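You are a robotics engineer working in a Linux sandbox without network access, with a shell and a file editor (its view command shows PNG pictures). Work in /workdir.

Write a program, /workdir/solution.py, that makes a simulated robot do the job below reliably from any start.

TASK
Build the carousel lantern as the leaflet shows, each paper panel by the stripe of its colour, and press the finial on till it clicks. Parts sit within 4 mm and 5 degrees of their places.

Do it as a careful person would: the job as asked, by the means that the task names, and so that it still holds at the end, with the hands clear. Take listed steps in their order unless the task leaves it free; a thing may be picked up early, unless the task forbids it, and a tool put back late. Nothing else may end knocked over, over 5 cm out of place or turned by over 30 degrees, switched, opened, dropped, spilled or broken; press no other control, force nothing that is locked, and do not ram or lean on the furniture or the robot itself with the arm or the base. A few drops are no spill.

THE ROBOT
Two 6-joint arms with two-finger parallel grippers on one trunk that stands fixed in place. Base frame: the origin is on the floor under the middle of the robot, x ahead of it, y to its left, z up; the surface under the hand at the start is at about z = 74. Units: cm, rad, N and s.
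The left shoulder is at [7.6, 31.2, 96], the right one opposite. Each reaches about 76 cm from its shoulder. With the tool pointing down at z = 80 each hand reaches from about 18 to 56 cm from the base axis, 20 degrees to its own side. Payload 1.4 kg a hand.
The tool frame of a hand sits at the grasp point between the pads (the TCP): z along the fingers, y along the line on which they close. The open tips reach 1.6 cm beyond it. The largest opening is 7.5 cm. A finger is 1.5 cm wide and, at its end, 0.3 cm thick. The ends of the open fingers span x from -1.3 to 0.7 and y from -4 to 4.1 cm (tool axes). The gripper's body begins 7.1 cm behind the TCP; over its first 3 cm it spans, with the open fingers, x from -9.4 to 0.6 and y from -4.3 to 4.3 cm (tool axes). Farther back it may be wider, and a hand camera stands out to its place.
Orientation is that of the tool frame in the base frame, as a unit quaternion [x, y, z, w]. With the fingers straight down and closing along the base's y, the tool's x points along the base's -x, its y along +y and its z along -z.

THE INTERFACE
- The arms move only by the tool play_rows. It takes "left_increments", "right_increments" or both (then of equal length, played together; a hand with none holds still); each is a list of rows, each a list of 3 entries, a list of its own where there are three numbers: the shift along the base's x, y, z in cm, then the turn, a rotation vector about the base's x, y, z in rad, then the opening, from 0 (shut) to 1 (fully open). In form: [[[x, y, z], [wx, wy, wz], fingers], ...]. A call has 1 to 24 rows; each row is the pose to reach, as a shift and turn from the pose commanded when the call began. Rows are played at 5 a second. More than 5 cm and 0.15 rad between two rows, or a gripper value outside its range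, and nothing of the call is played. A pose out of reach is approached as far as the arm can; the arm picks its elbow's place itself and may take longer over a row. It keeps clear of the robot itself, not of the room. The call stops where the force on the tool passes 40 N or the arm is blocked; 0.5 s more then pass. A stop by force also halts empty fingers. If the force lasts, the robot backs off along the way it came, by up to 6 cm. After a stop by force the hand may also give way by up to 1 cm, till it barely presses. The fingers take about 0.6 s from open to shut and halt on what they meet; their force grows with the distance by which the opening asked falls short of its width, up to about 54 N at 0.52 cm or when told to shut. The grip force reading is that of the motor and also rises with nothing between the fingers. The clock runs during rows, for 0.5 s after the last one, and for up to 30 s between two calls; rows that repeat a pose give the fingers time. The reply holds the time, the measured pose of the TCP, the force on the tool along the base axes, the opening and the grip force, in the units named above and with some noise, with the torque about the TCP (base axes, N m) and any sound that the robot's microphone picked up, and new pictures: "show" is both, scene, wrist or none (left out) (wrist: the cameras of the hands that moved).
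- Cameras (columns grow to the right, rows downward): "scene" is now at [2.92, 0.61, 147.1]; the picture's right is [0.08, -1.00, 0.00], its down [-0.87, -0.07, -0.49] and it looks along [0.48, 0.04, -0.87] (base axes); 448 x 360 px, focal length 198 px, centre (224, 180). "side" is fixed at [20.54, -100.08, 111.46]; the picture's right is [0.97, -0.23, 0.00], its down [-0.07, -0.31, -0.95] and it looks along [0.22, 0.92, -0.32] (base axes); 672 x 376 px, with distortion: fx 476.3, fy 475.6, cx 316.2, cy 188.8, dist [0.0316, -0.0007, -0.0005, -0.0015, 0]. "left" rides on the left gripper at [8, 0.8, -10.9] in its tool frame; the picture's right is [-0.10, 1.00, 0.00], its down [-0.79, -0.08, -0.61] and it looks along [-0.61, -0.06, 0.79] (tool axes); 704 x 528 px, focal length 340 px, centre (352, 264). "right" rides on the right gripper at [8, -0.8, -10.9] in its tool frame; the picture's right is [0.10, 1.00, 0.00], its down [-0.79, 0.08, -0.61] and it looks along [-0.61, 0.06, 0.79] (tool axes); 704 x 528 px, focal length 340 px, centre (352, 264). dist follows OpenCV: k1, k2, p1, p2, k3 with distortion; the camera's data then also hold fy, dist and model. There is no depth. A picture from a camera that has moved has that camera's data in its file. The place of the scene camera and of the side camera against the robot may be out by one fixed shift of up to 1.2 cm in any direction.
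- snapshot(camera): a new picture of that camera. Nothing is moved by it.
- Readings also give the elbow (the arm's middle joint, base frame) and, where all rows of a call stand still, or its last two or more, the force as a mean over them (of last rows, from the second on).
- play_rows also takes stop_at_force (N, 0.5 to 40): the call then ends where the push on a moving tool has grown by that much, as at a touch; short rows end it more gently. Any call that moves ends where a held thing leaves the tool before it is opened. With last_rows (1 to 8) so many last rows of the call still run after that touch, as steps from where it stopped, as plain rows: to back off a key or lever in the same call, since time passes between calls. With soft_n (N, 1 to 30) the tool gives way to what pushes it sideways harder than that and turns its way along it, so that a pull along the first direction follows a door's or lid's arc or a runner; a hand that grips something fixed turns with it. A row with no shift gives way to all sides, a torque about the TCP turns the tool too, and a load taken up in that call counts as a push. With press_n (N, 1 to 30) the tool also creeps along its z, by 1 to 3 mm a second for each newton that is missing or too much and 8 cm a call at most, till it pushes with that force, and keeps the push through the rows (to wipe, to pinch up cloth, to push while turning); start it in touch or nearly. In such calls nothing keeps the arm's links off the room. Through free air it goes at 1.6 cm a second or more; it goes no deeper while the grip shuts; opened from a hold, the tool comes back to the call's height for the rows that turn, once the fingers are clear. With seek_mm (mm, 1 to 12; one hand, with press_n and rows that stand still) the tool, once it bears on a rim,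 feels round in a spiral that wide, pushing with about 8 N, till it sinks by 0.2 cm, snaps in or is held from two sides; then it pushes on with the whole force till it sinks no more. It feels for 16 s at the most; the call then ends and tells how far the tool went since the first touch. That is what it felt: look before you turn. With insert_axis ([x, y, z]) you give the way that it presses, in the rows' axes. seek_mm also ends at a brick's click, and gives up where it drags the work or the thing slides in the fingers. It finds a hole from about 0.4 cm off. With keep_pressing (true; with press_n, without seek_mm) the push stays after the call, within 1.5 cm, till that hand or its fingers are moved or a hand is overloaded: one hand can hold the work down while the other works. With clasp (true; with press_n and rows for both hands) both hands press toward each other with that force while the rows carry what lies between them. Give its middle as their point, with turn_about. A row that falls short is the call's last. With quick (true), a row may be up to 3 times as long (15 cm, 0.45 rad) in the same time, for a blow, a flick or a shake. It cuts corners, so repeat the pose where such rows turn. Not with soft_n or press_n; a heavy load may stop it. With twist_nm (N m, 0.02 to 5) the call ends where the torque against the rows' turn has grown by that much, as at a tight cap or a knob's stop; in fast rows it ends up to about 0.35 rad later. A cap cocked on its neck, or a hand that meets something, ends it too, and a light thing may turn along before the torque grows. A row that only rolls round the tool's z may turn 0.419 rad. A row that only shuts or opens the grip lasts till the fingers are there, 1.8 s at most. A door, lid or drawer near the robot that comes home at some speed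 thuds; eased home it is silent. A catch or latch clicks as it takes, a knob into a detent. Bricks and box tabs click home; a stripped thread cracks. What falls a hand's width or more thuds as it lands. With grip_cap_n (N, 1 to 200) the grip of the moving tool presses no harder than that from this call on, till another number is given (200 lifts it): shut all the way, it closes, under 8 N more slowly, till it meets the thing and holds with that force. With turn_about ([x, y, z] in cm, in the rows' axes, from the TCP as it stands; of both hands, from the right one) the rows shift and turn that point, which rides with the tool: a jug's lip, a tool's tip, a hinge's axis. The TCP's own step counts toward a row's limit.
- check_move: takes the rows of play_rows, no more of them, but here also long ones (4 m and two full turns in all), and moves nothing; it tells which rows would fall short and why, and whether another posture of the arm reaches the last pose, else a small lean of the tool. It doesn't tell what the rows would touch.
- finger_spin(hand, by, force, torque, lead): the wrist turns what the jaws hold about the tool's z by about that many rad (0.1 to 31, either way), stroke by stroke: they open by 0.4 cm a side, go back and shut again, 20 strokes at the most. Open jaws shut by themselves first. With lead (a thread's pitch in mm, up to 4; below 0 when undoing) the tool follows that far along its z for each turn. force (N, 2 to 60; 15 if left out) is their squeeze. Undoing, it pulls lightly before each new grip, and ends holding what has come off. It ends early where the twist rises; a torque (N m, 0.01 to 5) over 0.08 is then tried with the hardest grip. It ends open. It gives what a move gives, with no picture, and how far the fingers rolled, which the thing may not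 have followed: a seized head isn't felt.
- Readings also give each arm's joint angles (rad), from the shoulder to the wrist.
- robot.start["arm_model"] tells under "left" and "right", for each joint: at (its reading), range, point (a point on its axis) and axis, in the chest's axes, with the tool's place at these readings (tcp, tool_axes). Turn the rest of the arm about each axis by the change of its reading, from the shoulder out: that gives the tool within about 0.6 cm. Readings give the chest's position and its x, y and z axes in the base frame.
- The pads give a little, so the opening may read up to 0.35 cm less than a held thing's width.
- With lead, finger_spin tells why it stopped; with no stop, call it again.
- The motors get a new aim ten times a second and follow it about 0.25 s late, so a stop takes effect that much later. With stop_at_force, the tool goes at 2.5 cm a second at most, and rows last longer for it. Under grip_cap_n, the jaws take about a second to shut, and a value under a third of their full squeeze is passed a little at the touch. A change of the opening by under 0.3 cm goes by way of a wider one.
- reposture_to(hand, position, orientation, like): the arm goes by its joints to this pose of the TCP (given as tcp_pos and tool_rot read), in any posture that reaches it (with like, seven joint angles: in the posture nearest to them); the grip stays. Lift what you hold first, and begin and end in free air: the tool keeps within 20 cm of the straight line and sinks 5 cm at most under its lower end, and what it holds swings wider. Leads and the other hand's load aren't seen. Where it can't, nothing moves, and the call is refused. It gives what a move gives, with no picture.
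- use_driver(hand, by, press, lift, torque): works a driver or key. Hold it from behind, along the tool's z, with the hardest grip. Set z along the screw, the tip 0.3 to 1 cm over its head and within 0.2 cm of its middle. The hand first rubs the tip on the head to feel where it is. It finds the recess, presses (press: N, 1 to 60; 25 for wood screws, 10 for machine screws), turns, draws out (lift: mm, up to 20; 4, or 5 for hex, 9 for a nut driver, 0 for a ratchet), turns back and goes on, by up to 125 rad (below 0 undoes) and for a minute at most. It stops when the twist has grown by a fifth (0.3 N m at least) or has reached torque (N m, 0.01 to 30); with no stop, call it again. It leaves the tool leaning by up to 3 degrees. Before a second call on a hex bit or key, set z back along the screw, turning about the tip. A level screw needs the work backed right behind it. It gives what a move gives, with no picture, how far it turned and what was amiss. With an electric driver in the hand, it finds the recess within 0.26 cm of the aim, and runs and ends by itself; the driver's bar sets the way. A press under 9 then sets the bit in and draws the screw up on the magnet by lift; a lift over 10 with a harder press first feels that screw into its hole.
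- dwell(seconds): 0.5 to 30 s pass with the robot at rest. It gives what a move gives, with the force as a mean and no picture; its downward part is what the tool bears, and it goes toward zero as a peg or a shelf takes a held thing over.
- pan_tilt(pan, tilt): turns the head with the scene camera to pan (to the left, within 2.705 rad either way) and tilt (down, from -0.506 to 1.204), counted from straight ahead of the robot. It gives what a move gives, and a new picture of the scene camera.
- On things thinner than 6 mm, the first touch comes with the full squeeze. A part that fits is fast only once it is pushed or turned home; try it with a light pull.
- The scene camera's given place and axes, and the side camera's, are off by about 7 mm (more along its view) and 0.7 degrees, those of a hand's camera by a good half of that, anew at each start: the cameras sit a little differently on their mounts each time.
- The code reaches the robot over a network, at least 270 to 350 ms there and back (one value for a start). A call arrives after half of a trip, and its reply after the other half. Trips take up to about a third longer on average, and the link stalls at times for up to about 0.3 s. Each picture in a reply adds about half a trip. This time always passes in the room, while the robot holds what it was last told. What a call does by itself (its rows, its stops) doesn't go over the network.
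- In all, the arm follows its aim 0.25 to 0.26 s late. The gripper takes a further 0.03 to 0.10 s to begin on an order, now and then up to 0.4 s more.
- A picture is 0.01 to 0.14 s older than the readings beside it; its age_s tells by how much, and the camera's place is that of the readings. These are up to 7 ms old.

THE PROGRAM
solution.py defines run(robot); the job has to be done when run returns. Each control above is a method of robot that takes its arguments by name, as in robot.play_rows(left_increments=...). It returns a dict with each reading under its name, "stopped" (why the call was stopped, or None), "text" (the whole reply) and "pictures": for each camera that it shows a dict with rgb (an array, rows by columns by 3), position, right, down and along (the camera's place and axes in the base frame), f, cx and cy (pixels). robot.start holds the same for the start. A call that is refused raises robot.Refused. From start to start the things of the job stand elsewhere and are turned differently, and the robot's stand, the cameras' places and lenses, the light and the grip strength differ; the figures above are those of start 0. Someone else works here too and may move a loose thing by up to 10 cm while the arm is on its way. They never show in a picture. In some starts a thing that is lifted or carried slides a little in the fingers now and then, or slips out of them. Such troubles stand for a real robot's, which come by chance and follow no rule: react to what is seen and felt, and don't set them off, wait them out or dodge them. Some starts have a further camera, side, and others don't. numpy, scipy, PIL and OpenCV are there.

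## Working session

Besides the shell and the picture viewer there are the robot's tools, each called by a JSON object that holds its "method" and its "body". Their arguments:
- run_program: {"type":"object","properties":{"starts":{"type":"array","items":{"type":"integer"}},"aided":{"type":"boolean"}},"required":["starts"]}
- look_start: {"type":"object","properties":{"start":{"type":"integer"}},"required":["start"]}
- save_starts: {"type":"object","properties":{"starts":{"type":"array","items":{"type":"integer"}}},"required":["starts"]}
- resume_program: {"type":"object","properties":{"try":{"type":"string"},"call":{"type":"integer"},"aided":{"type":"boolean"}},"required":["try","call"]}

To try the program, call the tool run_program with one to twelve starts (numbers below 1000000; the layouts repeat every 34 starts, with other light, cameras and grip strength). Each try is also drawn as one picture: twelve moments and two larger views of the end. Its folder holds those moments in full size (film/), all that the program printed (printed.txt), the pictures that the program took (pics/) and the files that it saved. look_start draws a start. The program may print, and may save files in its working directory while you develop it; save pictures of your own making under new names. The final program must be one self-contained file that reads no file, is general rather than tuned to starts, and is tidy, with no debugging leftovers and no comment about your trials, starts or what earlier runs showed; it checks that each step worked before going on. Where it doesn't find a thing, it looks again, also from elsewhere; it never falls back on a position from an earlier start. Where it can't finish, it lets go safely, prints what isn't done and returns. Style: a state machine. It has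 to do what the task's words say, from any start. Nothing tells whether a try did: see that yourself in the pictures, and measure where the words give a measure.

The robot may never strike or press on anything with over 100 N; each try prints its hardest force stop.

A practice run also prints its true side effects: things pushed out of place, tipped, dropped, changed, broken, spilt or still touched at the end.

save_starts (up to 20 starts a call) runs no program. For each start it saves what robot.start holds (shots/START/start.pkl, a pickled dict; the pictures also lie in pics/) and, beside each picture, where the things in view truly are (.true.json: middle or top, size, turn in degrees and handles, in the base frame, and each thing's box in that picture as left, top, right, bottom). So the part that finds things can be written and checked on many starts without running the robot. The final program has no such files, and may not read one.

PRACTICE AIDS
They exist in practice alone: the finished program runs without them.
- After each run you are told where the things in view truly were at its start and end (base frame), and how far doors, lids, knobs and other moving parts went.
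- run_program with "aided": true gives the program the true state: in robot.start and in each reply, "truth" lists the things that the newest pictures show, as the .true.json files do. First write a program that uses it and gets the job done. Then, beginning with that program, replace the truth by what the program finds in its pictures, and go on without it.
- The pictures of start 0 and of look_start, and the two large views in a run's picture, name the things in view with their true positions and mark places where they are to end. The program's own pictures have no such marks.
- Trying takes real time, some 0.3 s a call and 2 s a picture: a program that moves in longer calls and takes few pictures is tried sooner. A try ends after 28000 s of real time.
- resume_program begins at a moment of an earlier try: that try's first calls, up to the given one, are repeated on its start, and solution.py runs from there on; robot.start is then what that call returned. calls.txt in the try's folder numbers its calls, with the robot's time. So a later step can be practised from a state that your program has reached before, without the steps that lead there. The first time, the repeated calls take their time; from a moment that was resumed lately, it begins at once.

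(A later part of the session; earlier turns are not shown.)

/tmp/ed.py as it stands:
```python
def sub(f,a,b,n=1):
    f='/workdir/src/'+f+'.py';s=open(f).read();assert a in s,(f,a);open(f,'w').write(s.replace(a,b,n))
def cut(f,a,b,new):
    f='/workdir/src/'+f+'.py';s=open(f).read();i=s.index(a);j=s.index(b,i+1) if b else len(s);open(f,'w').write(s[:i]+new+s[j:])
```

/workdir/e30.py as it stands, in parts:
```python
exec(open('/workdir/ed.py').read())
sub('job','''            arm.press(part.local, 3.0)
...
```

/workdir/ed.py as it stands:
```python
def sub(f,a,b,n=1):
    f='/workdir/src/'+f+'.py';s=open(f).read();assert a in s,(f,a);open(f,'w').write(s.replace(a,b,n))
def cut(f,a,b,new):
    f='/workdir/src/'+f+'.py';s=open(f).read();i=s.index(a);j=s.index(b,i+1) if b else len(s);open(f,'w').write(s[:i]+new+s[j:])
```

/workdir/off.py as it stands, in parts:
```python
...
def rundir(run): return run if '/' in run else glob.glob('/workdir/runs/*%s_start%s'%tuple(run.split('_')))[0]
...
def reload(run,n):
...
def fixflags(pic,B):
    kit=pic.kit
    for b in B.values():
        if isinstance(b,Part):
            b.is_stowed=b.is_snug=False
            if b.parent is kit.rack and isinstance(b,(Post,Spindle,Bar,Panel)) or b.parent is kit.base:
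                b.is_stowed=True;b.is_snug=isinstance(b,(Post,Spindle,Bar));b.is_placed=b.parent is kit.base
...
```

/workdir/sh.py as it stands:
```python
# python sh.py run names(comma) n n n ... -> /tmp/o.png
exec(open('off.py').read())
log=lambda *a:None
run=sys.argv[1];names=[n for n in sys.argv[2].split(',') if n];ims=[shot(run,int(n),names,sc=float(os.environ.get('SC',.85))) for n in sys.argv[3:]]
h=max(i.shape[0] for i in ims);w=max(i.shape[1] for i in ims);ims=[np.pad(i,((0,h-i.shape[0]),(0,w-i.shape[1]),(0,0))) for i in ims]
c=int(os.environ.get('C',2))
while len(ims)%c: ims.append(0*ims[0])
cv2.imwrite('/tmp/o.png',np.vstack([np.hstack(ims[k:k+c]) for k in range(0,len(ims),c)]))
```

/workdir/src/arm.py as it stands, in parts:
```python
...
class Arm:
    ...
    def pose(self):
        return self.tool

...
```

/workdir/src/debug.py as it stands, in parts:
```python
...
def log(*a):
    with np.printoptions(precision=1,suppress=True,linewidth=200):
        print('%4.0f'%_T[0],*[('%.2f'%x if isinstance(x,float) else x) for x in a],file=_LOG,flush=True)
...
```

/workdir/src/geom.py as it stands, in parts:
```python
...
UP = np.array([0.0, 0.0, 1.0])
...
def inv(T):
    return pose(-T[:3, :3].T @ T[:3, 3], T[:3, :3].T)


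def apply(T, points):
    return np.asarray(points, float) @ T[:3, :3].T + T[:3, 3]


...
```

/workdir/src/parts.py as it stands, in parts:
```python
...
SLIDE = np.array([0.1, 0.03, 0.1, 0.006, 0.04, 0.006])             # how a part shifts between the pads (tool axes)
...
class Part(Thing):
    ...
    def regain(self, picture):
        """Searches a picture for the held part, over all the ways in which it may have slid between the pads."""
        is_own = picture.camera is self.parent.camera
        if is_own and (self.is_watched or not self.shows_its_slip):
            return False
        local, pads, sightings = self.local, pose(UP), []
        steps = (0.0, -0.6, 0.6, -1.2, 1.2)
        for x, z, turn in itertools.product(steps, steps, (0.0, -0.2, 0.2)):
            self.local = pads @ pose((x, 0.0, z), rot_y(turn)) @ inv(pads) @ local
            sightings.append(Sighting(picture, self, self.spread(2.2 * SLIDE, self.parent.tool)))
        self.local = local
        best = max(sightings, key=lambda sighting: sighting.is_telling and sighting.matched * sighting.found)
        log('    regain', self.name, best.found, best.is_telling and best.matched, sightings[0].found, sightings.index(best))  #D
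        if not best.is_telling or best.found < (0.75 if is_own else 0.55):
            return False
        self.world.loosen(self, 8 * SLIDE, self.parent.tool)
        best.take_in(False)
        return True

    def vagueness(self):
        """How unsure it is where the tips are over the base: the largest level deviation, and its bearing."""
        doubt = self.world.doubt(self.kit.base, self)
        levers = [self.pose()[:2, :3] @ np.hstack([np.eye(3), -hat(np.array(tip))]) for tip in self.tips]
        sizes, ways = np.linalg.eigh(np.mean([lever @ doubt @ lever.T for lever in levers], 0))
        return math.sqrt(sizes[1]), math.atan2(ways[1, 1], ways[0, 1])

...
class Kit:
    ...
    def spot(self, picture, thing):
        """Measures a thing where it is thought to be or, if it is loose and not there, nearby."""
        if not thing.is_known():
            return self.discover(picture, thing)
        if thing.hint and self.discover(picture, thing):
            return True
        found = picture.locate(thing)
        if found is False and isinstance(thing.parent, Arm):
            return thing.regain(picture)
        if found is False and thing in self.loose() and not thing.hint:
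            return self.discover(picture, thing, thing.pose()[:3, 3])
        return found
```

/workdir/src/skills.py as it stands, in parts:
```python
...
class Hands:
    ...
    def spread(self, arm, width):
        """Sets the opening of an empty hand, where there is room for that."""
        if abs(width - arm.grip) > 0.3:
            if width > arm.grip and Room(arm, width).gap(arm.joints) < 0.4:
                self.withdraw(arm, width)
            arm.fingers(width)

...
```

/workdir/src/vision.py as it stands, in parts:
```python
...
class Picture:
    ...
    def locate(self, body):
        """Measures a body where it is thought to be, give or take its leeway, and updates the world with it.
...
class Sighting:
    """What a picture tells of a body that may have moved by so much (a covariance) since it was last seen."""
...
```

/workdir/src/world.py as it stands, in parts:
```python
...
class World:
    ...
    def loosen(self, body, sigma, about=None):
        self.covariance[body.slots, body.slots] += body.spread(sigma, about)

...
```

```bash
cd /workdir && cat src/arm.py
```

```text
# ---------------------------------------------------------------- one arm

OPEN = 7.5
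BACKLASH = np.array([3.6, 1.4, 0.4, 0.4, 1.9, 1.0]) * 1e-3
FRICTION = np.array([[4.1, 4.5, 3.1, 7.8, 9.6, 9.7],                 # how far a joint trails its aim: without load,
                     [0.0, 1.8, 2.0, 6.7, 13.0, 0.0]]) * 1e-3       # and more for each N m
DROOP = np.array([0.0, -0.3, -0.65, 0.0, -6.0, 0.0]) * 1e-3          # the aim at which it is unstrained, for each N m
PULSE = np.array([[13.0, 9.8, 8.0, 13.1, 15.9, 13.0],                # the least pulse of the aim that moves a joint,
                  [0.0, 2.7, 2.7, 5.4, 22.0, 0.0]]) * 1e-3          # likewise
PULSE_GAIN = np.array([0.62, 0.75, 0.7, 0.47, 0.5, 0.47])           # the share of the rest that the joint follows
SCATTER = np.array([1.8, 2.5, 2.7, 1.5, 1.1, 0.8]) * 1e-3           # how far it is off after a pulse
STIFFNESS = np.array([80.0, 80.0, 80.0, 10.0, 10.0, 10.0]) * 100    # N cm / rad
FEELERS = np.array([0.005, 1.0, 0.005, 1.0, 1.0, 0.005])           # how readily a joint is used for a touch
SAG = np.array([0.9, 1.1, 4.5, 13.0]) * 1e-3
SLACK = 2e-3
BOTH_WAYS = np.array([[1.0], [-1.0]])
STRAIGHT = 0.8                                                      # an elbow bent less makes much of small errors,
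STRETCH = np.array([0.0, -0.5, 1.0, -0.5, 0.0, 0.0])                # and the joints then stray in this way
BENDING = np.array([3.0, 2.5, 2.0, 3.0, 5.0, 2.0]) * 1e-3


def finger_balls():
    """Balls that fill a finger whose pad is the plane y = 0."""
    rows = []
    for z, radius in ((1.38, 0.22), (0.95, 0.22), (0.5, 0.25), (0.0, 0.25), (-0.5, 0.28), (-1.1, 0.35),
                      (-1.8, 0.5), (-2.7, 0.7), (-3.8, 0.95), (-5.0, 1.1), (-6.1, 1.15)):
        far = np.interp(z, (-5.1, -4.1, -1.8, 0.0, 1.6), (-9.5, -6.3, -3.2, -1.5, -0.6)) + radius
        count = int((0.7 - radius - far) / (1.5 * radius)) + 2
        rows += [(x, radius, z, radius) for x in np.linspace(far, 0.7 - radius, count)]
    return np.array(rows)


FINGER_BALLS = finger_balls()
PALM_BALLS = np.array([(x, y, -8.4, 1.5) for x in (-0.9, -3.2, -5.6, -7.9) for y in (-3.2, -1.1, 1.1, 3.2)]
                      + [(-0.1, y, -6.8, 0.85) for y in np.linspace(-3.6, 3.6, 9)]
                      + [(x, y, -7.1, 0.9) for x in (-1.6, -3.1, -4.6, -6.1, -7.6) for y in (-1.3, 0, 1.3)]
                      + [(-4.4, 0, -11.5, 3.2), (-4.4, 0, -14.5, 3.1), (-4.4, 0, -17.5, 3.1)]
                      + [(x, 0, -13.2 + 0.1 * x, 0.9) for x in (0.0, 1.7, 3.4, 5.1)])


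def gravity_torques(hand, q):
    _, p, axes = chain(hand, q)
    centres = np.array([(p[1] + p[2]) / 2, (p[2] + p[3]) / 2, (p[3] + p[4]) / 2, p[4] - 5.3 * axes[5]])
    weights = np.array([1.5, 1.0, 0.45, 1.2]) * 0.0981
    levers = [weights[j - 1:] @ (centres[j - 1:] - p[j]) for j in range(1, 5)]
    return np.array([0.0, *(lever[0] * axis[1] - lever[1] * axis[0] for lever, axis in zip(levers, axes[1:])), 0.0])


def moved_balls(T, balls):
    return np.column_stack([apply(T, balls[:, :3]), balls[:, 3]])


class Arm:
    """What an arm's readings mean, and how to aim it so that it truly arrives."""

    def __init__(self, rig, hand):
        self.rig, self.world, self.hand = rig, rig.world, hand
        self.world.arms.append(self)
        self.mount = Body(self.world, hand + " mount")
        self.world.put(self.mount, pose(shoulder(hand)), [1.5, 1.5, 1.0, 0.007, 0.007, 0.0])
        self.slots = self.world.reserve(self, 22)
        self.errors = np.concatenate([np.zeros(6), SAG, BACKLASH, np.zeros(6)])
        sigma = np.concatenate([[0.025, 0.025, 0.025, 0.05, 0.04, 0.05], 0.4 * SAG + 4e-4,
                                0.25 * BACKLASH + 2e-4, [SLACK] * 6])
        self.world.covariance[self.slots, self.slots] = np.diag(sigma ** 2)
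        self.camera = Body(self.world, hand + " camera")
        self.world.put(self.camera, camera_mount(hand), [0.25, 0.25, 0.6, 0.008, 0.008, 0.008], self)
        self.read = self.joints_in(rig.robot.start)
        self.aim = self.read.copy()
        self.play, self.lean = np.zeros(6), np.zeros(6)
        self.more_trail, self.more_pulse, self.drift = np.zeros((2, 6)), np.zeros((2, 6)), 0.0      # learnt on the way
        self.grip, self.opening, self.held = OPEN, OPEN, None
        self.offsets = []           # how the camera's place in each picture differs from what the joints tell
        self.is_adrift = False      # the robot's aim is not quite known
        self.barred = []            # postures that the robot refuses, each with the other arm's if that is why
        self.refresh()
        self.world.measure(None, self, self.tool, np.diag([1.5, 1.5, 1.5, 0, 0, 0]), np.zeros(6))

    # ---- as a node of the world

    def basis(self, q, play):
        G = np.zeros((6, 22))
        G[:, :6] = G[:, 16:] = np.eye(6)
        G[:, 6:10] = np.diag(gravity_torques(self.hand, q))[:, 1:5]
        G[:, 10:16] = -np.diag(play)
        return G

    def refresh(self):
        G = self.basis(self.read, self.play)
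        self.joints = self.read + G @ self.errors
        self.offset = self.mount.local @ pose(-shoulder(self.hand))
        self.tool, points, axes = self.chain(self.joints)
        self.twists = np.vstack([np.cross(points, axes).T, axes.T]) @ G

    def chain(self, q):
        T, points, axes = chain(self.hand, q)
        return self.offset @ T, apply(self.offset, points), axes @ self.offset[:3, :3].T

    def tool_at(self, q):
        return self.offset @ forward(self.hand, q)

    def joints_for(self, tool):
        return inverse(self.hand, inv(self.offset) @ tool)

    def joints_near(self, tool, start):
        """The joints for a tool pose; where it is just out of reach, those that come nearest to it; else None."""
        q = self.joints_for(tool)
        if self.margin(q) > 0.012:
            return q

        def miss(joints):
            T = self.tool_at(joints)
            return np.concatenate([T[:3, 3] - tool[:3, 3], 7.0 * rotvec(T[:3, :3] @ tool[:3, :3].T)])

        low, high = JOINT_LOW + 0.012 + [0, 0, LEAST_BEND + 0.012, 0, 0, 0], JOINT_HIGH - 0.012
        bounds = np.array([low, high]) + self.joints - self.read
        fit = least_squares(miss, np.clip(start, *bounds), bounds=bounds, xtol=1e-4)
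        return fit.x if np.linalg.norm(fit.fun) < 0.6 else None

    def margin(self, q):
        """How much room the joints have in this true posture; negative when it is out of reach."""
        return -1.0 if q is None else joint_margin(q - self.joints + self.read)

    def pose(self):
        return self.tool

    def jacobian(self):
        J = self.mount.jacobian()
        J[:, self.slots] = self.twists
        return J

    def correct(self, step):
        self.errors += step[self.slots]
        self.refresh()

    def hand_balls(self, opening):
        fingers = [(FINGER_BALLS + [0, opening / 2, 0, 0]) * [1, side, 1, 1] for side in (-1, 1)]
        return np.vstack(fingers + [PALM_BALLS, [8.3, 0.8 * SIDE[self.hand], -12.2, 2.0]])

    def balls(self, q=None, local=None):
        """Balls that fill the arm, and those given in the tool's frame, with these joints."""
        T, p, axes = self.chain(self.joints if q is None else q)
        links = [(*(p[1] + share * (p[2] - p[1])), 4.5) for share in (0.5, 0.75, 1.0)]
        links += [(*(p[3] + share * (p[2] + 5.0 * UP - p[3])), 4.2) for share in (0.0, 0.2, 0.4, 0.6, 0.8, 1.0)]
        links.append((*(p[4] + 7.0 * axes[4] + 0.3 * (p[3] - p[4])), 4.6))
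        return np.vstack([moved_balls(T, self.hand_balls(self.opening) if local is None else local), links])

    # ---- readings

    def joints_in(self, reply):
        """The joints as read, from all that a reply tells of them."""
        q = joints_from_reading(self.hand, reply[self.hand + "_joint angles"])
        T = forward(self.hand, q)
        turn = Rotation.from_quat(reply[self.hand + "_tool_rot"]).as_matrix()
        miss = np.concatenate([reply[self.hand + "_tcp_pos"] - T[:3, 3], rotvec(turn @ T[:3, :3].T)])
        trust = np.repeat([1 / 0.015, 1 / 0.0014], 3)
        J = jacobian(self.hand, q) * trust[:, None]
        return q + np.linalg.solve(J.T @ J + np.eye(6) / 0.0012 ** 2, J.T @ (miss * trust))

    def note(self, read, play=None):
        """Takes in a new reading; what the model cannot explain fades as the arm moves on."""
        change = read - self.read
        self.play = np.clip(self.play + change / BACKLASH, -1, 1) if play is None else play
        keep = math.exp(-np.abs(change).max() / 0.3)
        slack = slice(self.slots.stop - 6, self.slots.stop)
        P = self.world.covariance
        P[slack] *= keep
        P[:, slack] *= keep
        P[slack, slack] += np.diag((1 - keep ** 2) * SLACK ** 2 + np.minimum(0.15 * np.abs(change), 5e-4) ** 2)
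        self.errors[16:] *= keep
        self.drift *= keep
        self.read = read
        self.refresh()

    def note_creep(self, read):
        """Takes in a reading of the arm at rest, if it differs from the last by more than its noise."""
        if distance(forward(self.hand, read), forward(self.hand, self.read)) > 0.06:
            self.note(read)

    def note_camera(self, given):
        """But for a steady offset, the camera's place in a picture is a reading too."""
        usual = forward(self.hand, self.read) @ camera_mount(self.hand)
        self.offsets.append([given[:3, 3] - usual[:3, 3], rotvec(given[:3, :3] @ usual[:3, :3].T)])
        shift, turn = np.median(self.offsets, 0)
        read = inverse(self.hand, pose(given[:3, 3] - shift, rot(-turn) @ given[:3, :3]) @ inv(camera_mount(self.hand)))
        if read is not None and np.abs(read - self.read).max() < 0.05:
            self.note_creep(read)

    def by_load(self, table, q):
        return table[0] + table[1] * np.abs(gravity_torques(self.hand, q))

    def trail(self, q):
        """How far each joint trails its aim in this posture: on its way up, and on its way down."""
        middle = DROOP * gravity_torques(self.hand, q) + self.drift * STRETCH
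        return middle + BOTH_WAYS * self.by_load(FRICTION, q) + self.more_trail

    def calm(self):
        """The aim that leaves all joints at rest where they are."""
        return self.read + self.trail(self.read).mean(0)

    def note_drift(self):
        """Takes in how much farther from its aim a nearly straight elbow rests than its friction explains."""
        if self.read[2] < STRAIGHT:
            off, (high, low) = self.aim[2] - self.read[2], self.trail(self.read)[:, 2]
            self.drift = float(np.clip(self.drift + off - np.clip(off, low, high), -0.08, 0.08))

    # ---- moving

    def rows(self, aims):
        """The argument of a call whose rows aim at these joints."""
        start = forward(self.hand, self.aim)
        poses = [forward(self.hand, q) for q in aims]
        return {self.hand + "_increments": [[(T[:3, 3] - start[:3, 3]).tolist(), rotvec(T[:3, :3] @ start[:3, :3].T).tolist(),
                                             self.grip / OPEN] for T in poses]}

    def send(self, aims, **options):
        """Plays rows that aim at these joints; false if the arm was stopped or fell short."""
        for k in range(0, len(aims), 24):
            self.reply = self.rig.call("play_rows", **self.rows(aims[k:k + 24]), **options)
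            self.aim = aims[k:k + 24][-1].copy()
            if self.reply["stopped"] or "out of reach" in self.reply["text"]:
                self.note(self.joints_in(self.reply))
                for arm in self.rig.arms if self.reply["stopped"] else [self]:
                    arm.aim, arm.lean, arm.is_adrift = arm.read.copy(), np.zeros(6), True
                if not self.reply["stopped"]:
                    self.aim_anew()
                return False
        return True

    def aim_anew(self):
        """After a stop or a move that fell short, this sets the robot's aim to what it is thought to be."""
        T = forward(self.hand, self.aim)
        with contextlib.suppress(self.rig.robot.Refused):
            if self.is_adrift:
                self.rig.call("reposture_to", hand=self.hand, position=T[:3, 3].tolist(),
                              orientation=Rotation.from_matrix(T[:3, :3]).as_quat().tolist(),
                              like=list(self.reply[self.hand + "_joint angles"]))
                self.is_adrift = False

    def may_follow(self, path):
        """Asks the robot whether the arm would meet the robot itself on a path; such a posture is then barred."""
        some = np.unique(np.linspace(0, len(path) - 1, 24).round().astype(int))
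        aims = np.clip(self.lead(path)[0], JOINT_LOW + 0.003, JOINT_HIGH - 0.003)[some]
        with contextlib.suppress(self.rig.robot.Refused):
            clash = re.search(r"row (\d+): the arm would meet the (\w+)", self.rig.robot.check_move(**self.rows(aims))["text"])
            if clash:
                log('BARRED', clash[0], len(some))  #D
                theirs = self.rig.other(self).joints if clash[2] == "other" else None
                self.barred.append((path[some[min(int(clash[1]), len(some)) - 1]], theirs))
                return False
        return True

    def in_steps(self, aims):
        """The same aims, with rows put in between where one would be too long."""
        rows, last = [], self.aim
        for q in np.clip(aims, JOINT_LOW + 0.003, JOINT_HIGH - 0.003):
            A, B = forward(self.hand, last), forward(self.hand, q)
            count = int(max(distance(A, B) / 4.8, angle(A, B) / 0.144)) + 1
            rows += [last + (q - last) * (k + 1) / count for k in range(count)]
            last = q
        return rows

    def lead(self, path):
        """Aims that take the true joints along a path, each joint led by its friction.

        Also gives, for the path's end, each joint's play, the way it goes, and how far it has gone that way.
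        """
        aims, last, play, lean = [], self.joints, self.play, self.lean
        edge, stretch = last, np.zeros(6)
        for q in path:
            going = np.abs(q - edge) > 0.0015
            way = np.where(going, np.sign(q - edge), lean)
            stretch = np.where(way == lean, stretch, 0.0) + np.abs(q - last)
            edge, play, lean, last = np.where(going, q, edge), np.where(going, way, play), way, q
            aims.append(q - self.basis(q, play) @ self.errors + ((1 + BOTH_WAYS * lean) * self.trail(q)).mean(0))
        return aims, play, lean, stretch

    def follow(self, path, rest=1, free=True):
        """Takes the true joints along a path, a row for each point; where it is free, their friction is learnt."""
        aims, play, self.lean, stretch = self.lead(path)
        before = self.read
        if not self.send(self.in_steps(aims + [aims[-1]] * rest)):
            return False
        read = self.joints_in(self.reply)
        self.note(read, np.where(stretch > 0.012, play, np.clip(self.play + (read - before) / BACKLASH, -1, 1)))
        if not free:
            self.strained()
        elif read[2] < STRAIGHT:
            self.note_drift()
        else:
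            which, bound = ((self.lean < 0).astype(int), np.arange(6)), 0.5 * self.by_load(FRICTION, read)
            self.more_trail[which] += 0.15 * (stretch > 0.03) * np.clip(self.aim - read - self.trail(read)[which], -bound, bound)
        return True

    def strained(self):
        """A push bends the arm in ways that its readings do not show."""
        slack = slice(self.slots.stop - 6, self.slots.stop)
        self.world.covariance[slack, slack] += np.diag(np.square(BENDING))

    def line(self, goals, step):
        """The joints along straight ways of the tool through these poses, or None if they leave the arm's reach."""
        path = [self.joints]
        for start, goal in zip([self.tool] + goals, goals):
            count = int(max(distance(start, goal) / step, angle(start, goal) / (0.04 * step))) + 1
            for k in range(count):
                path.append(self.joints_near(between(start, goal, (k + 1) / count), path[-1]))
                if path[-1] is None:
                    return None
        return path[1:]

    def glide(self, goals, step, free=True):
        path = self.line(goals, step)
        return path is not None and self.follow(path, free=free)

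    def haul(self, goal, force):
        """Takes the tool straight to a pose while it exerts about this force, led by the give of the joints."""
        path = self.line([goal], 0.4)
        if path is None:
            return False
        path = [self.joints] * 3 + path
        gives = [min(k + 1, 4) / 4 * force @ jacobian(self.hand, q)[:3] / STIFFNESS for k, q in enumerate(path)]
        return self.follow(np.add(path, gives), free=False)

    def nudge(self, change):
        """Knocks some joints on by small steps, with one short pulse of their aims, and leaves all calm."""
        way = np.sign(change) * (np.abs(change) > 3e-4)
        wanted = np.abs(way) * (change + BACKLASH * (way - self.play))
        which = (way < 0).astype(int), np.arange(6)
        calm, before, usual = self.calm(), self.read, self.by_load(PULSE, self.read)
        pulse, self.lean = usual + self.more_pulse[which], np.zeros(6)
        if not self.send(self.in_steps([calm, calm + way * pulse + wanted / PULSE_GAIN, calm + wanted])):
            return False
        self.note(self.joints_in(self.reply))
        self.note_drift()
        log('    nudge', wanted * 1e3, (self.read - before) * 1e3, pulse * 1e3, 'drift', 1e3 * self.drift)  #D
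        short = way * (wanted - self.read + before) / PULSE_GAIN
        self.more_pulse[which] = np.clip(self.more_pulse[which] + 0.3 * short, -0.4 * usual, 0.4 * usual)
        return True

    def levers(self, point):
        """How a frame that rides on the tool shifts and turns with each joint."""
        J = jacobian(self.hand, self.joints)
        J[:3] -= hat(self.tool[:3, :3] @ point[:3, 3]) @ J[3:]
        return J

    def fall(self, point):
        """The shift of such a frame when the shoulder alone lowers it by 1 cm."""
        J = self.levers(point)
        return -J[:3, 1] / J[2, 1]

    def miss(self, point, goal, tolerance, height=0.0):
        """How far such a frame is from its goal, and what each joint does about it, in tolerances.

        With a height, it is to be so far up the arc on which the shoulder would lower it to the goal.
        """
        here, skew = self.tool @ point, np.eye(6)
        error = np.concatenate([goal[:3, 3] - here[:3, 3], rotvec(goal[:3, :3] @ here[:3, :3].T)])
        if height:
            error[:3] -= height * self.fall(point)
            skew[:2, 2] = self.fall(point)[:2]
        weigh = np.kron(np.eye(2), goal[:3, :3].T) @ skew / np.asarray(tolerance, float)[:, None]
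        return weigh @ error, weigh @ self.levers(point)

    def is_at(self, *target):
        return np.abs(self.miss(*target)[0]).max() <= 1.0

    def settle(self, *target, tries=5):
        """Nudges the joints that help most until the frame is within the tolerance (in the goal's axes)."""
        for _ in range(tries):
            if self.is_at(*target):
                break
            error, J = self.miss(*target)
            options = []
            for used in list(itertools.product((0.0, 1.0), repeat=6))[1:]:
                A = J * used
                change = np.linalg.solve(A.T @ A + np.eye(6) / 0.03 ** 2, A.T @ error)
                change *= min(1.0, 0.03 / max(np.abs(change).max(), 1e-9))
                risk = np.square(A).sum(0) @ (SCATTER ** 2 + np.square(0.25 * change))
                options.append((np.square(error - A @ change).sum() + risk, change))
            left, change = cheapest(options)
            if left > 0.85 * error @ error or not self.nudge(change):
                break
        return self.is_at(*target)

    def feel(self, point, shifts, step=0.2):
        """Takes such a frame through small shifts, mostly with the shoulder and the soft wrist, ready for a touch."""
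        J, path, last = self.levers(point)[:3], [], np.zeros(3)
        steer = (J * FEELERS).T @ np.linalg.inv((J * FEELERS) @ J.T)
        for shift in shifts:
            for s in np.linspace(last, shift, int(np.linalg.norm(shift - last) / step) + 2)[1:]:
                path.append(self.joints + steer @ s)
            last = shift
        self.lean = np.zeros(6)
        return self.follow(path, free=False)

    def press(self, point, force):
        """Pushes such a frame down with about this force."""
        push = -force * self.levers(point)[2] / STIFFNESS
        push += self.by_load(FRICTION, self.read) * np.sign(push) * [0, 1, 1, 0, 0, 0]
        if self.send(self.in_steps([self.calm() + push] * 3)):
            self.note(self.joints_in(self.reply))
        self.strained()

    def relax(self):
        """Takes the strain off the joints, so that the hand will not jump when it lets go."""
        self.lean = np.zeros(6)
        if self.send(self.in_steps([self.calm()])):
            self.note(self.joints_in(self.reply))

    def fingers(self, width, force=None):
        """Opens or shuts the grip to this width, with the arm at rest."""
        self.grip = min(width, OPEN)
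        options = {} if force is None else {"grip_cap_n": force}
        if self.send([self.aim] * (4 if width == 0.0 else 2), **options):
            self.note(self.joints_in(self.reply))


class Rig:
    """The robot with its two arms and its cameras."""

    def __init__(self, robot):
        self.robot, self.world = robot, World()
        self.arms = [Arm(self, hand) for hand in HANDS]
        self.head = Body(self.world, "scene camera")
        self.has_clicked = False

    def listen(self, reply):
        sounds = [line for line in reply["text"].splitlines() if line.startswith("heard")]
        self.has_clicked |= any("snap" in sound or "click" in sound for sound in sounds)
        return reply

    def call(self, name, **arguments):
        reply = self.listen(getattr(self.robot, name)(**arguments))
        for arm in self.arms:
            arm.opening = float(reply[arm.hand + "_opening"])
            if arm.hand + "_increments" not in arguments:
                arm.note_creep(arm.joints_in(reply))
        return reply

    def other(self, arm):
        return self.arms[1 - self.arms.index(arm)]

    def look(self, arm):
        data = self.listen(self.robot.snapshot(camera=arm.hand))["pictures"][arm.hand]
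        arm.note_camera(camera_pose(data))
        rail = [(0.3, y, z) for y in np.linspace(-3, 3, 13) for z in (-7.6, -8.2, -8.8)]
        return Picture(self.world, arm.camera, data, apply(arm.tool, rail))

    def look_from_above(self):
        data = self.robot.snapshot(camera="scene")["pictures"]["scene"]
        self.world.put(self.head, camera_pose(data), [0.5, 0.5, 0.8, 0.012, 0.012, 0.012])
        slab = [(x, y, 86.0) for x in range(6, 15, 2) for y in range(-16, 17, 4)]
        return Picture(self.world, self.head, data, np.array(slab))
```

```bash
cd /workdir && SC=.85 C=2 python sh.py 022_143 "post 3" 161 162 167 168 2>&1 | tail -2
```

```text
(no output)
```

View /tmp/o.png

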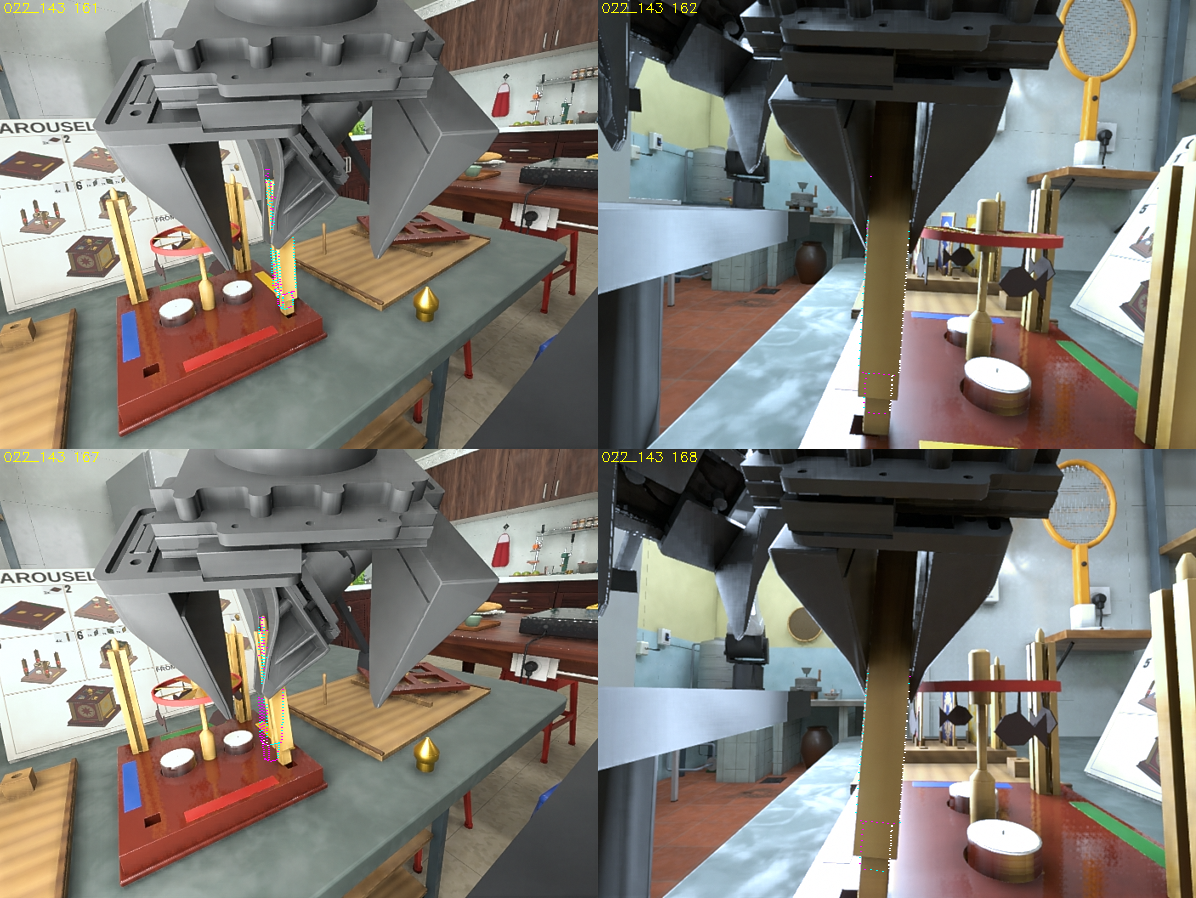

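```bash
cd /workdir && cat off.py; sed -n '/^class Sighting/,$p' src/vision.py; grep -n "def locate" -A22 src/vision.py
```

```text
# offline helpers: load the modules, rebuild a logged state, overlay drawing
import pickle,json,glob,sys,time,os,zlib
os.chdir('/workdir')
MODS="geom kin shapes world vision arm plan parts".split()+[m for m in "choice skills job truth".split() if os.path.exists(f"/workdir/src/{m}.py")]
for _m in MODS: exec(compile(open(f'/workdir/src/{_m}.py').read(),f'/workdir/src/{_m}.py','exec'))
exec(open('/workdir/src/debug.py').read().replace("open('log.txt','a')","sys.stdout"))
exec(open('/workdir/viz.py').read())
np.set_printoptions(precision=3,suppress=True,linewidth=170)
class Stub:
    def __init__(s,start): s.start=start
    def snapshot(s,camera): return {'pictures':{camera:s.pic},'text':''}
START0=pickle.load(open('/workdir/shots/0/start.pkl','rb'))
def rundir(run): return run if '/' in run else glob.glob('/workdir/runs/*%s_start%s'%tuple(run.split('_')))[0]
def picfile(run,n,cam):
    ns=[int(l.split()[2]) for l in open(run+'/log.txt') if ' PIC ' in l and l.split()[3]==cam]
    fs=sorted(glob.glob(f'{run}/pics/*_{cam}.png'),key=lambda f:int(f.split('/')[-1].split('_')[0]))[1+(cam=='scene'):]
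    return fs[ns.index(n)]
def reload(run,n):
    run=rundir(run);d=pickle.loads(zlib.decompress(open(f'{run}/p{n:03d}.pkl','rb').read()));st=d['state']
    rig=Rig(Stub(START0));w=rig.world;kit=Kit(rig)
    B={b.name:b for b in w.nodes if isinstance(b,Body)};B.update({a.hand:a for a in rig.arms})
    for name,par,loc,slot in st['bodies']:
        assert B[name].slots.start==slot;B[name].parent=B.get(par);B[name].local=loc
    for a,s in zip(rig.arms,st['arms']):
        for k,v in s.items(): setattr(a,k,v)
        a.held=B.get(s['held']);a.refresh()
    rig.robot.pic=dict(d['data'],rgb=d['rgb'] if d.get('rgb') is not None else cv2.imread(picfile(run,n,d['cam']))[:,:,::-1])
    pic=rig.look_from_above() if d['cam']=='scene' else rig.look(B[d['cam']])
    w.covariance=np.zeros((STATE_SIZE,STATE_SIZE));k=len(st['P']);w.covariance[:k,:k]=st['P'];pic.truth=d['truth'];pic.kit=kit;return pic,B
def fixflags(pic,B):
    kit=pic.kit
    for b in B.values():
        if isinstance(b,Part):
            b.is_stowed=b.is_snug=False
            if b.parent is kit.rack and isinstance(b,(Post,Spindle,Bar,Panel)) or b.parent is kit.base:
                b.is_stowed=True;b.is_snug=isinstance(b,(Post,Spindle,Bar));b.is_placed=b.parent is kit.base
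def shot(run,n,names,sc=.85,crop=None,loc=False):
    pic,B=reload(run,n);fixflags(pic,B)
    bs=[B[k] for k in names]
    if loc: [pic.locate(b) for b in bs]
    return overlay(pic,bs,sc,crop,f'{run} {n}')
class Sighting:
    """What a picture tells of a body that may have moved by so much (a covariance) since it was last seen."""

    def __init__(self, picture, body, leeway):
        self.picture, self.body, self.leeway = picture, body, leeway
        self.seen, self.found, self.far, self.is_telling = None, 0.0, 0.0, False
        prior = inv(picture.camera.pose()) @ body.pose()
        doubt = body.world.doubt(picture.camera, body)
        fit = picture.fit(body, prior, doubt + leeway)
        if fit is not None:
            self.seen, outline = fit
            self.outline = outline
            information, pull, self.found = outline.match(0.7)
            self.information, self.pull = body.trust * information, body.trust * pull
            told = self.information @ unscrew(inv(prior) @ self.seen) + self.pull
            step = np.linalg.solve(self.information + np.linalg.inv(doubt + leeway), told)
            surprise = told @ (step - np.linalg.solve(self.information + np.linalg.inv(doubt), told))
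            self.has_moved, self.matched = surprise > SURPRISE, self.found * outline.length()
            self.far = math.sqrt(step @ np.linalg.solve(doubt + leeway, step))      # in standard deviations
            self.is_telling = outline.length() > LEAST_OUTLINE * (1.5 if outline.share > 0.3 else 11.0)
            self.surprise, self.share = surprise, outline.share  #D

    def colour(self):
        """How well the colours fit where the outline was found."""
        spots = spots_of(self.body)
        points = apply(self.picture.camera.pose() @ self.seen, spots[:, :3])
        spots = spots[self.picture.frames(points) & ~self.picture.hidden(points, self.body)]
        return float(self.picture.colour_score(spots, self.seen[None], 0.5)[0]) if (spots[:, 4] > 0).any() else 0.0

    def take_in(self, has_moved):
        world, slots = self.body.world, self.body.slots
        if has_moved:
            world.covariance[slots, slots] += self.leeway
        world.measure(self.picture.camera, self.body, self.seen, self.information, self.pull)


class Outline:
    """Edge points as a picture shows them, and how they would move with the body."""

    def __init__(self, picture, edges, seen, share):
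        self.picture, self.edges, self.share = picture, edges, share      # share: how much of the body is in sight
        R, points = seen[:3, :3], apply(seen, edges[:, :3])
        self.uv = picture.project(points)
        along = (picture.project(points + 0.01 * edges[:, 3:6] @ R.T) - self.uv) * 100.0
        self.step = np.linalg.norm(along, axis=1) + 1e-9
        self.along = along / self.step[:, None]
        self.normal = self.along[:, ::-1] * [-1.0, 1.0]
        inward = picture.project(points + 0.01 * edges[:, 6:9] @ R.T) - self.uv
        self.normal *= np.where((inward * self.normal).sum(1) < 0.0, -1.0, 1.0)[:, None]
        tilt = -(self.normal * points[:, :2]).sum(1) / points[:, 2]
        g = np.column_stack([self.normal, tilt]) @ R * (picture.focal / points[:, 2:])
        self.rows = np.hstack([g, np.cross(edges[:, :3], g)])
        self.scale = picture.focal / points[:, 2]
        self.flaw = np.square(0.012 * self.scale)      # the shape's own error, in square pixels
        self.number = np.unique(edges[:, 10], return_inverse=True)[1]
        self.weight = np.minimum(self.step, 5.0) / np.maximum(self.crowd(), 1.0) ** 3

    def crowd(self):
        """More than 1 for points that lie too near to another edge to be told from it."""
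        crowd = np.ones(len(self.uv))
        if len(self.uv):
            i, j = cKDTree(self.uv).query_pairs(5.0, output_type="ndarray").T
            close = ((self.number[i] != self.number[j]) & (np.abs((self.along[i] * self.along[j]).sum(1)) > 0.9)
                     & (np.abs(((self.uv[i] - self.uv[j]) * self.normal[i]).sum(1)) < 2.2))
            crowd[i[close]] = crowd[j[close]] = 2.0
        return crowd

    def length(self):
        return float(self.weight.sum())

    def stands_out(self):
        """The share of the outline that looks like the rim of a gilt piece."""
        inner, outer = (sample(self.picture.hsv, np.rint(self.uv + by * self.normal)[None])[0]
                        for by in (0.27 * self.scale[:, None], -3.0))
        return float(self.weight @ gilt_rim(inner, outer)) / self.length()

    def stiffness(self):
        return (self.rows.T * self.weight) @ self.rows / self.length()

    def spread(self, doubt):
        return math.sqrt(np.percentile(((self.rows @ doubt) * self.rows).sum(1), 90))

    def profiles(self, reach, step, some=slice(None)):
        """Across each edge point: offsets, the contrast there, and how much it looks like this edge."""
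        pad = int(round(2.0 / step))
        count = int(math.ceil(reach / step))
        offsets = np.arange(-count - pad, count + pad + 1) * step
        uv = self.uv[some, None] + offsets[:, None] * self.normal[some, None]
        colours = sum(sample(self.picture.rgb, uv + shift * self.along[some, None]) for shift in (-1.2, 0, 1.2)) / 3
        rise = colours[:, pad + 1:len(offsets) - pad + 1] - colours[:, pad - 1:-pad - 1]
        contrast = np.linalg.norm(rise, axis=2) / (2 * step) * self.picture.inside(uv[:, pad:-pad], 1)
        tones, hsv = self.edges[some, 9, None].astype(int), cv2.cvtColor(colours, cv2.COLOR_RGB2HSV)
        fits = tone_match(hsv, TONE_LIMITS[tones])
        tone = 0.3 + 0.7 * fits[:, 2 * pad:]
        if (tones == SEAMED).any():
            gilt = np.maximum(tone * (1.0 - 0.7 * fits[:, :-2 * pad]), gilt_rim(hsv[:, 2 * pad:], hsv[:, :-2 * pad]))
            tone = np.where(tones == SEAMED, gilt, tone)
        peak = contrast >= cv2.dilate(contrast, np.ones((1, 3), np.uint8))
        self.blind = (colours.min((1, 2)) > 0.85) | (colours.max((1, 2)) < 0.07)
        return offsets[pad:-pad], contrast, peak * contrast / (contrast + 0.03) * tone

    def best_shift(self, doubt, reach):
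        """The twist within this doubt that lays the outline best on the picture's edges."""
        some = np.unique(np.searchsorted(np.cumsum(self.weight), (np.arange(220) + 0.5) * self.length() / 220))
        root = np.linalg.cholesky(doubt)
        rows = self.rows[some] @ root
        width = min(self.spread(doubt), reach / 3)
        offsets, _, likeness = self.profiles(3.5 * width + 2.0, 1.0, some)
        likeness = np.square(likeness).astype(np.float32)
        spread = rows.T @ rows / len(rows)
        tries = np.vstack([np.zeros(6), RANDOM.normal(size=(2500, 6)) * 1.2])
        width = max(width / 2.5, 0.8)
        while True:
            span = int(2 * width) + 1
            padded = np.pad(likeness, ((0, 0), (span, span)))
            table = np.max([padded[:, k:k + len(offsets)] * math.exp(-0.5 * ((k - span) / width) ** 2)
                            for k in range(2 * span + 1)], 0)
            at = np.clip(np.rint(tries @ rows.T - offsets[0]).astype(int), 0, len(offsets) - 1)
            score = table[np.arange(len(rows)), at].mean(1) - 0.004 * np.square(tries).sum(1)
            best = tries[np.argsort(-score)[:30]]
            if width <= 0.6:
                return root @ best[0]
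            width /= 1.35
            jitter = np.linalg.cholesky(np.linalg.inv(4 * np.eye(6) + 2 * spread / width ** 2))
            tries = np.vstack([best, np.repeat(best, 25, 0) + RANDOM.normal(size=(750, 6)) @ jitter.T])

    def match(self, width):
        """What the nearest edges in the picture tell of the pose, and the share of points that have one."""
        offsets, contrast, likeness = self.profiles(2.5 * width + 0.5, 0.5)
        at = (likeness * np.exp(-0.5 * (offsets / (1.5 * width)) ** 2))[:, 1:-1].argmax(1) + 1
        k = np.arange(len(at))
        a, b, c = contrast[k, at - 1], contrast[k, at], contrast[k, at + 1]
        self.miss = offsets[at] + np.clip(0.25 * (a - c) / np.minimum(a - 2 * b + c, -1e-6), -0.3, 0.3)
        self.sure = np.clip((likeness[k, at] - 0.1) / 0.3, 0.0, 1.0)
        weight = self.weight * self.sure / (1 + (self.miss / (0.6 * width)) ** 2) ** 2 / (4.0 * (0.35 ** 2 + self.flaw))
        rows = np.column_stack([self.rows, self.miss])
        shared = np.zeros((self.number.max() + 1, 7))
        np.add.at(shared, self.number, rows * weight[:, None])
        common = 0.25 ** 2 + np.bincount(self.number, self.flaw) / np.bincount(self.number)
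        total = (rows.T * weight) @ rows - (shared.T / (np.bincount(self.number, weight) + 1 / common)) @ shared
        hits = self.sure * (np.abs(self.miss) < 0.9)
        found = float(self.weight @ hits / (self.weight @ (1 - 0.7 * self.blind * (1 - hits))))
        return total[:6, :6], total[:6, 6], found
190:    def locate(self, body):
191-        """Measures a body where it is thought to be, give or take its leeway, and updates the world with it.
192-
193-        Gives True if it is there, False if it is not, and None where too little of it is in sight.
194-        """
195-        near, far = body.leeway()
196-        sighting = Sighting(self, body, near)
197-        if sighting.seen is None:
198-            return None
199-        if sighting.is_telling and (sighting.found < GOOD_FIT or sighting.has_moved):
200-            wider = Sighting(self, body, near + far)
201-            better = 1.1 if wider.far < 4.5 else 2.0
202-            if wider.is_telling and wider.found > FINE_FIT and wider.matched > better * sighting.matched:
203-                sighting = wider
204-        self.last = (sighting.found, sighting.surprise, sighting.matched / max(sighting.found, 0.01), sighting.share, sighting.far)  #D
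205-        if not sighting.is_telling and (sighting.has_moved or sighting.found < GOOD_FIT):
206-            return None
207-        if sighting.found < (GOOD_FIT if sighting.has_moved else FAIR_FIT):
208-            return False
209-        sighting.take_in(sighting.has_moved)
210-        return True
211-
212-
```

```bash
cd /workdir && export OMP_NUM_THREADS=1 OPENBLAS_NUM_THREADS=1 && cat > t101.py <<'EOF'
exec(open('off.py').read())
import re
def test(run,n):
    pic,B=reload(run,n);fixflags(pic,B)
    arm=next(a for a in (B['left'],B['right']) if a.held is not None);part=arm.held
    local=part.local;out=[];P0=part.pose()
    for z in (0,-0.7,0.7,-1.4,1.4):
        part.local=local@pose(z*UP)
        s=Sighting(pic,part,part.spread(2.2*SLIDE,arm.tool))
        if s.seen is None: out.append('none');continue
        d=inv(P0)@pic.camera.pose()@s.seen
        out.append('%.2f/%3.0f z%+.1f'%(s.found,s.matched*s.found,d[2,3]))
    print(run,n,part.name,'own' if pic.camera is arm.camera else 'watch',' | '.join(out),flush=True)
t0=time.time()
for n in (157,159,161,162,163,165): test('022_143',n)
for r in ('022_143','022_146','022_154','022_157'):
    L=open(rundir(r)+'/log.txt').read().split('\n');pics=[];k=0
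    for i,l in enumerate(L):
        if '== FIT post' in l and 'FIT' not in L[i-1] :
            p=[int(x.split()[2]) for x in L[i:i+8] if ' PIC ' in x]
            if p and k<3: test(r,p[0]);k+=1
print(time.time()-t0)
EOF
timeout 100 python t101.py
```

```text
022_143 157 post 3 watch 0.87/392 z-0.0 | 0.95/445 z-0.7 | 0.83/310 z+0.8 | 0.96/459 z-0.8 | 0.76/282 z+1.5
022_143 159 post 3 watch 0.83/336 z-0.1 | 0.90/407 z-1.0 | 0.77/283 z+0.7 | 0.91/405 z-1.1 | 0.70/230 z+1.4
022_143 161 post 3 watch 0.87/407 z-0.7 | 0.89/398 z-1.0 | 0.75/278 z+0.8 | 0.91/416 z-1.0 | 0.69/247 z+1.4
022_143 162 post 3 own 0.70/121 z+0.4 | 0.91/221 z-1.1 | 0.68/110 z+0.6 | 0.98/263 z-1.2 | 0.57/ 71 z+1.6
022_143 163 post 3 watch 0.81/345 z-0.2 | 0.90/398 z-1.1 | 0.79/289 z+0.6 | 0.92/432 z-1.2 | 0.72/242 z+1.3
022_143 165 post 3 watch 0.84/348 z-0.2 | 0.91/406 z-1.2 | 0.78/278 z+0.7 | 0.92/411 z-1.2 | 0.74/238 z+1.2
022_143 111 post 1 watch 0.90/429 z+0.0 | 0.91/447 z-0.0 | 0.80/360 z+1.0 | 0.75/283 z-1.7 | 0.79/345 z+1.1
022_143 130 post 2 watch 0.83/136 z+0.0 | 0.97/205 z-1.0 | 0.81/123 z+0.7 | 0.98/205 z-1.1 | 0.72/ 93 z+1.3
022_143 159 post 3 watch 0.83/359 z-0.2 | 0.92/406 z-1.1 | 0.75/281 z+0.8 | 0.91/430 z-1.1 | 0.68/225 z+1.5
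022_146 105 post 1 watch 0.96/183 z-0.2 | 0.94/167 z-0.2 | 0.98/191 z-0.1 | 0.86/128 z-1.9 | 0.86/121 z+1.7
022_146 126 post 2 watch 0.93/178 z+0.0 | 0.91/169 z-0.0 | 0.86/148 z+0.1 | 0.74/103 z-1.7 | 0.71/ 91 z+1.5
022_146 147 post 3 watch 0.96/458 z-0.0 | 0.90/420 z-0.7 | 0.94/433 z+0.1 | 0.89/412 z-1.6 | 0.92/370 z+1.3
022_154 109 post 1 watch 0.92/575 z+0.1 | 0.87/515 z-0.8 | 0.87/501 z+0.7 | 0.85/514 z-1.7 | 0.79/400 z+1.8
022_154 132 post 2 watch 0.89/444 z+0.0 | 0.77/351 z-0.5 | 0.75/289 z+0.9 | 0.70/283 z-1.7 | 0.68/224 z+1.6
022_154 154 post 3 watch 0.73/117 z+0.0 | 0.65/ 93 z-0.4 | 0.67/ 99 z+0.1 | 0.32/ 23 z-1.2 | 0.33/ 22 z+1.5
022_157 111 post 1 watch 0.98/754 z-0.0 | 0.91/679 z-0.8 | 0.93/662 z+0.6 | 0.88/647 z-1.5 | 0.89/563 z+1.4
022_157 130 post 2 watch 0.86/357 z-0.0 | 0.75/277 z-0.9 | 0.85/345 z-0.0 | 0.76/277 z-1.8 | 0.77/233 z+1.9
022_157 151 post 3 watch 0.90/193 z+0.1 | 0.96/218 z-0.0 | 0.94/213 z+0.2 | 0.77/171 z-1.6 | 0.81/119 z+1.7
6.732618570327759
```

```bash
cd /workdir && export OMP_NUM_THREADS=1 OPENBLAS_NUM_THREADS=1 && cat > e31.py <<'EOF'
exec(open('/workdir/ed.py').read())
sub('parts','''    def vagueness(self):''','''    def find_ends(self, picture):
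        """The long edges of a held rod fit even when it has slid along them, so a picture is searched for its ends."""
        if apply(self.pose(), self.tips)[0, 2] < self.kit.base.pose()[2, 3] + 0.2:
            return
        local, sightings = self.local, []
        for slip in (0.0, -0.7, 0.7, -1.4):
            self.local = local @ pose(slip * UP)
            sightings.append(Sighting(picture, self, self.spread(2.2 * SLIDE, self.parent.tool)))
        self.local = local
        here, best = sightings[0], max(sightings, key=Sighting.weight)
        if here.is_telling and best.found > max(here.found + 0.06, 0.88) and best.weight() > 1.15 * here.weight():
            slip = (inv(self.pose()) @ picture.camera.pose() @ best.seen)[2, 3]
            log('    ends', self.name, here.found, best.found, best.weight() / here.weight(), slip)  #D
            if abs(slip) > 0.4:
                self.local = local @ pose(slip * UP)
                self.world.loosen(self, 2 * SLIDE, self.parent.tool)

    def vagueness(self):''')
sub('parts','best = max(sightings, key=lambda sighting: sighting.is_telling and sighting.matched * sighting.found)','best = max(sightings, key=Sighting.weight)')
sub('parts','''        found = picture.locate(thing)
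        if found is False and isinstance(thing.parent, Arm):''','''        if isinstance(thing.parent, Arm) and thing.fits_snugly:
            thing.find_ends(picture)
        found = picture.locate(thing)
        if found is False and isinstance(thing.parent, Arm):''')
sub('vision','''    def colour(self):''','''    def weight(self):
        """Greater where more of the outline is found, and a greater share of it."""
        return self.matched * self.found if self.is_telling else 0.0

    def colour(self):''')
EOF
python e31.py && cat > t102.py <<'EOF'
exec(open('off.py').read())
k=int(sys.argv[1]);t0=time.time();N=0
runs=sorted(glob.glob('/workdir/runs/022_start*'))[k::2]
jobs=[]
for r in runs:
    L=open(r+'/log.txt').read().split('\n');st=''
    for l in L:
        if ' == ' in l: st=l
        if ' PIC ' in l and ('post' in st or 'spindle' in st) and ('BRING' in st or 'FIT' in st or 'PASS' in st): jobs.append((r,int(l.split()[2])))
import random;random.seed(1);random.shuffle(jobs)
for r,n in jobs:
    if time.time()-t0>45: break
    pic,B=reload(r,n);fixflags(pic,B)
    arm=next((a for a in (B['left'],B['right']) if a.held is not None),None)
    if arm is None: continue
    log=lambda *a:print(r[-3:],n,'own' if pic.camera is arm.camera else 'watch',*[('%.2f'%x if isinstance(x,float) else x) for x in a]) if 'ends' in a[0] else None
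    arm.held.find_ends(pic);N+=1
print('tested',N,'of',len(jobs))
EOF
(timeout 70 python t102.py 0 > /tmp/a0.txt 2>&1 &); timeout 70 python t102.py 1 > /tmp/a1.txt 2>&1; sleep 1; sort /tmp/a0.txt /tmp/a1.txt
```

```text
143 127 own     ends post 2 0.81 0.95 1.40 -1.07
143 129 own     ends post 2 0.80 0.97 1.43 -1.04
143 131 own     ends post 2 0.82 0.96 1.37 -1.01
143 155 own     ends post 3 0.70 0.97 2.04 -0.97
143 158 own     ends post 3 0.73 0.95 1.98 -1.24
143 167 watch     ends post 3 0.81 0.93 1.16 -1.16
143 169 watch     ends post 3 0.77 0.97 1.48 -1.67
143 170 own     ends post 3 0.69 0.95 2.05 -1.68
143 175 watch     ends post 3 0.71 0.92 1.61 -1.34
143 185 watch     ends post 3 0.73 0.96 1.65 -1.79
143 187 watch     ends post 3 0.66 0.94 1.92 -1.92
143 197 watch     ends post 3 0.64 0.93 2.02 -2.03
143 201 watch     ends post 3 0.70 0.91 1.61 -1.81
143 203 watch     ends post 3 0.66 0.98 2.12 -1.99
143 205 watch     ends post 3 0.73 0.95 1.64 -1.87
143 207 watch     ends post 3 0.52 0.96 3.48 -1.83
157 108 own     ends post 1 0.83 0.92 1.21 -0.12
tested 131 of 426
tested 142 of 338
```

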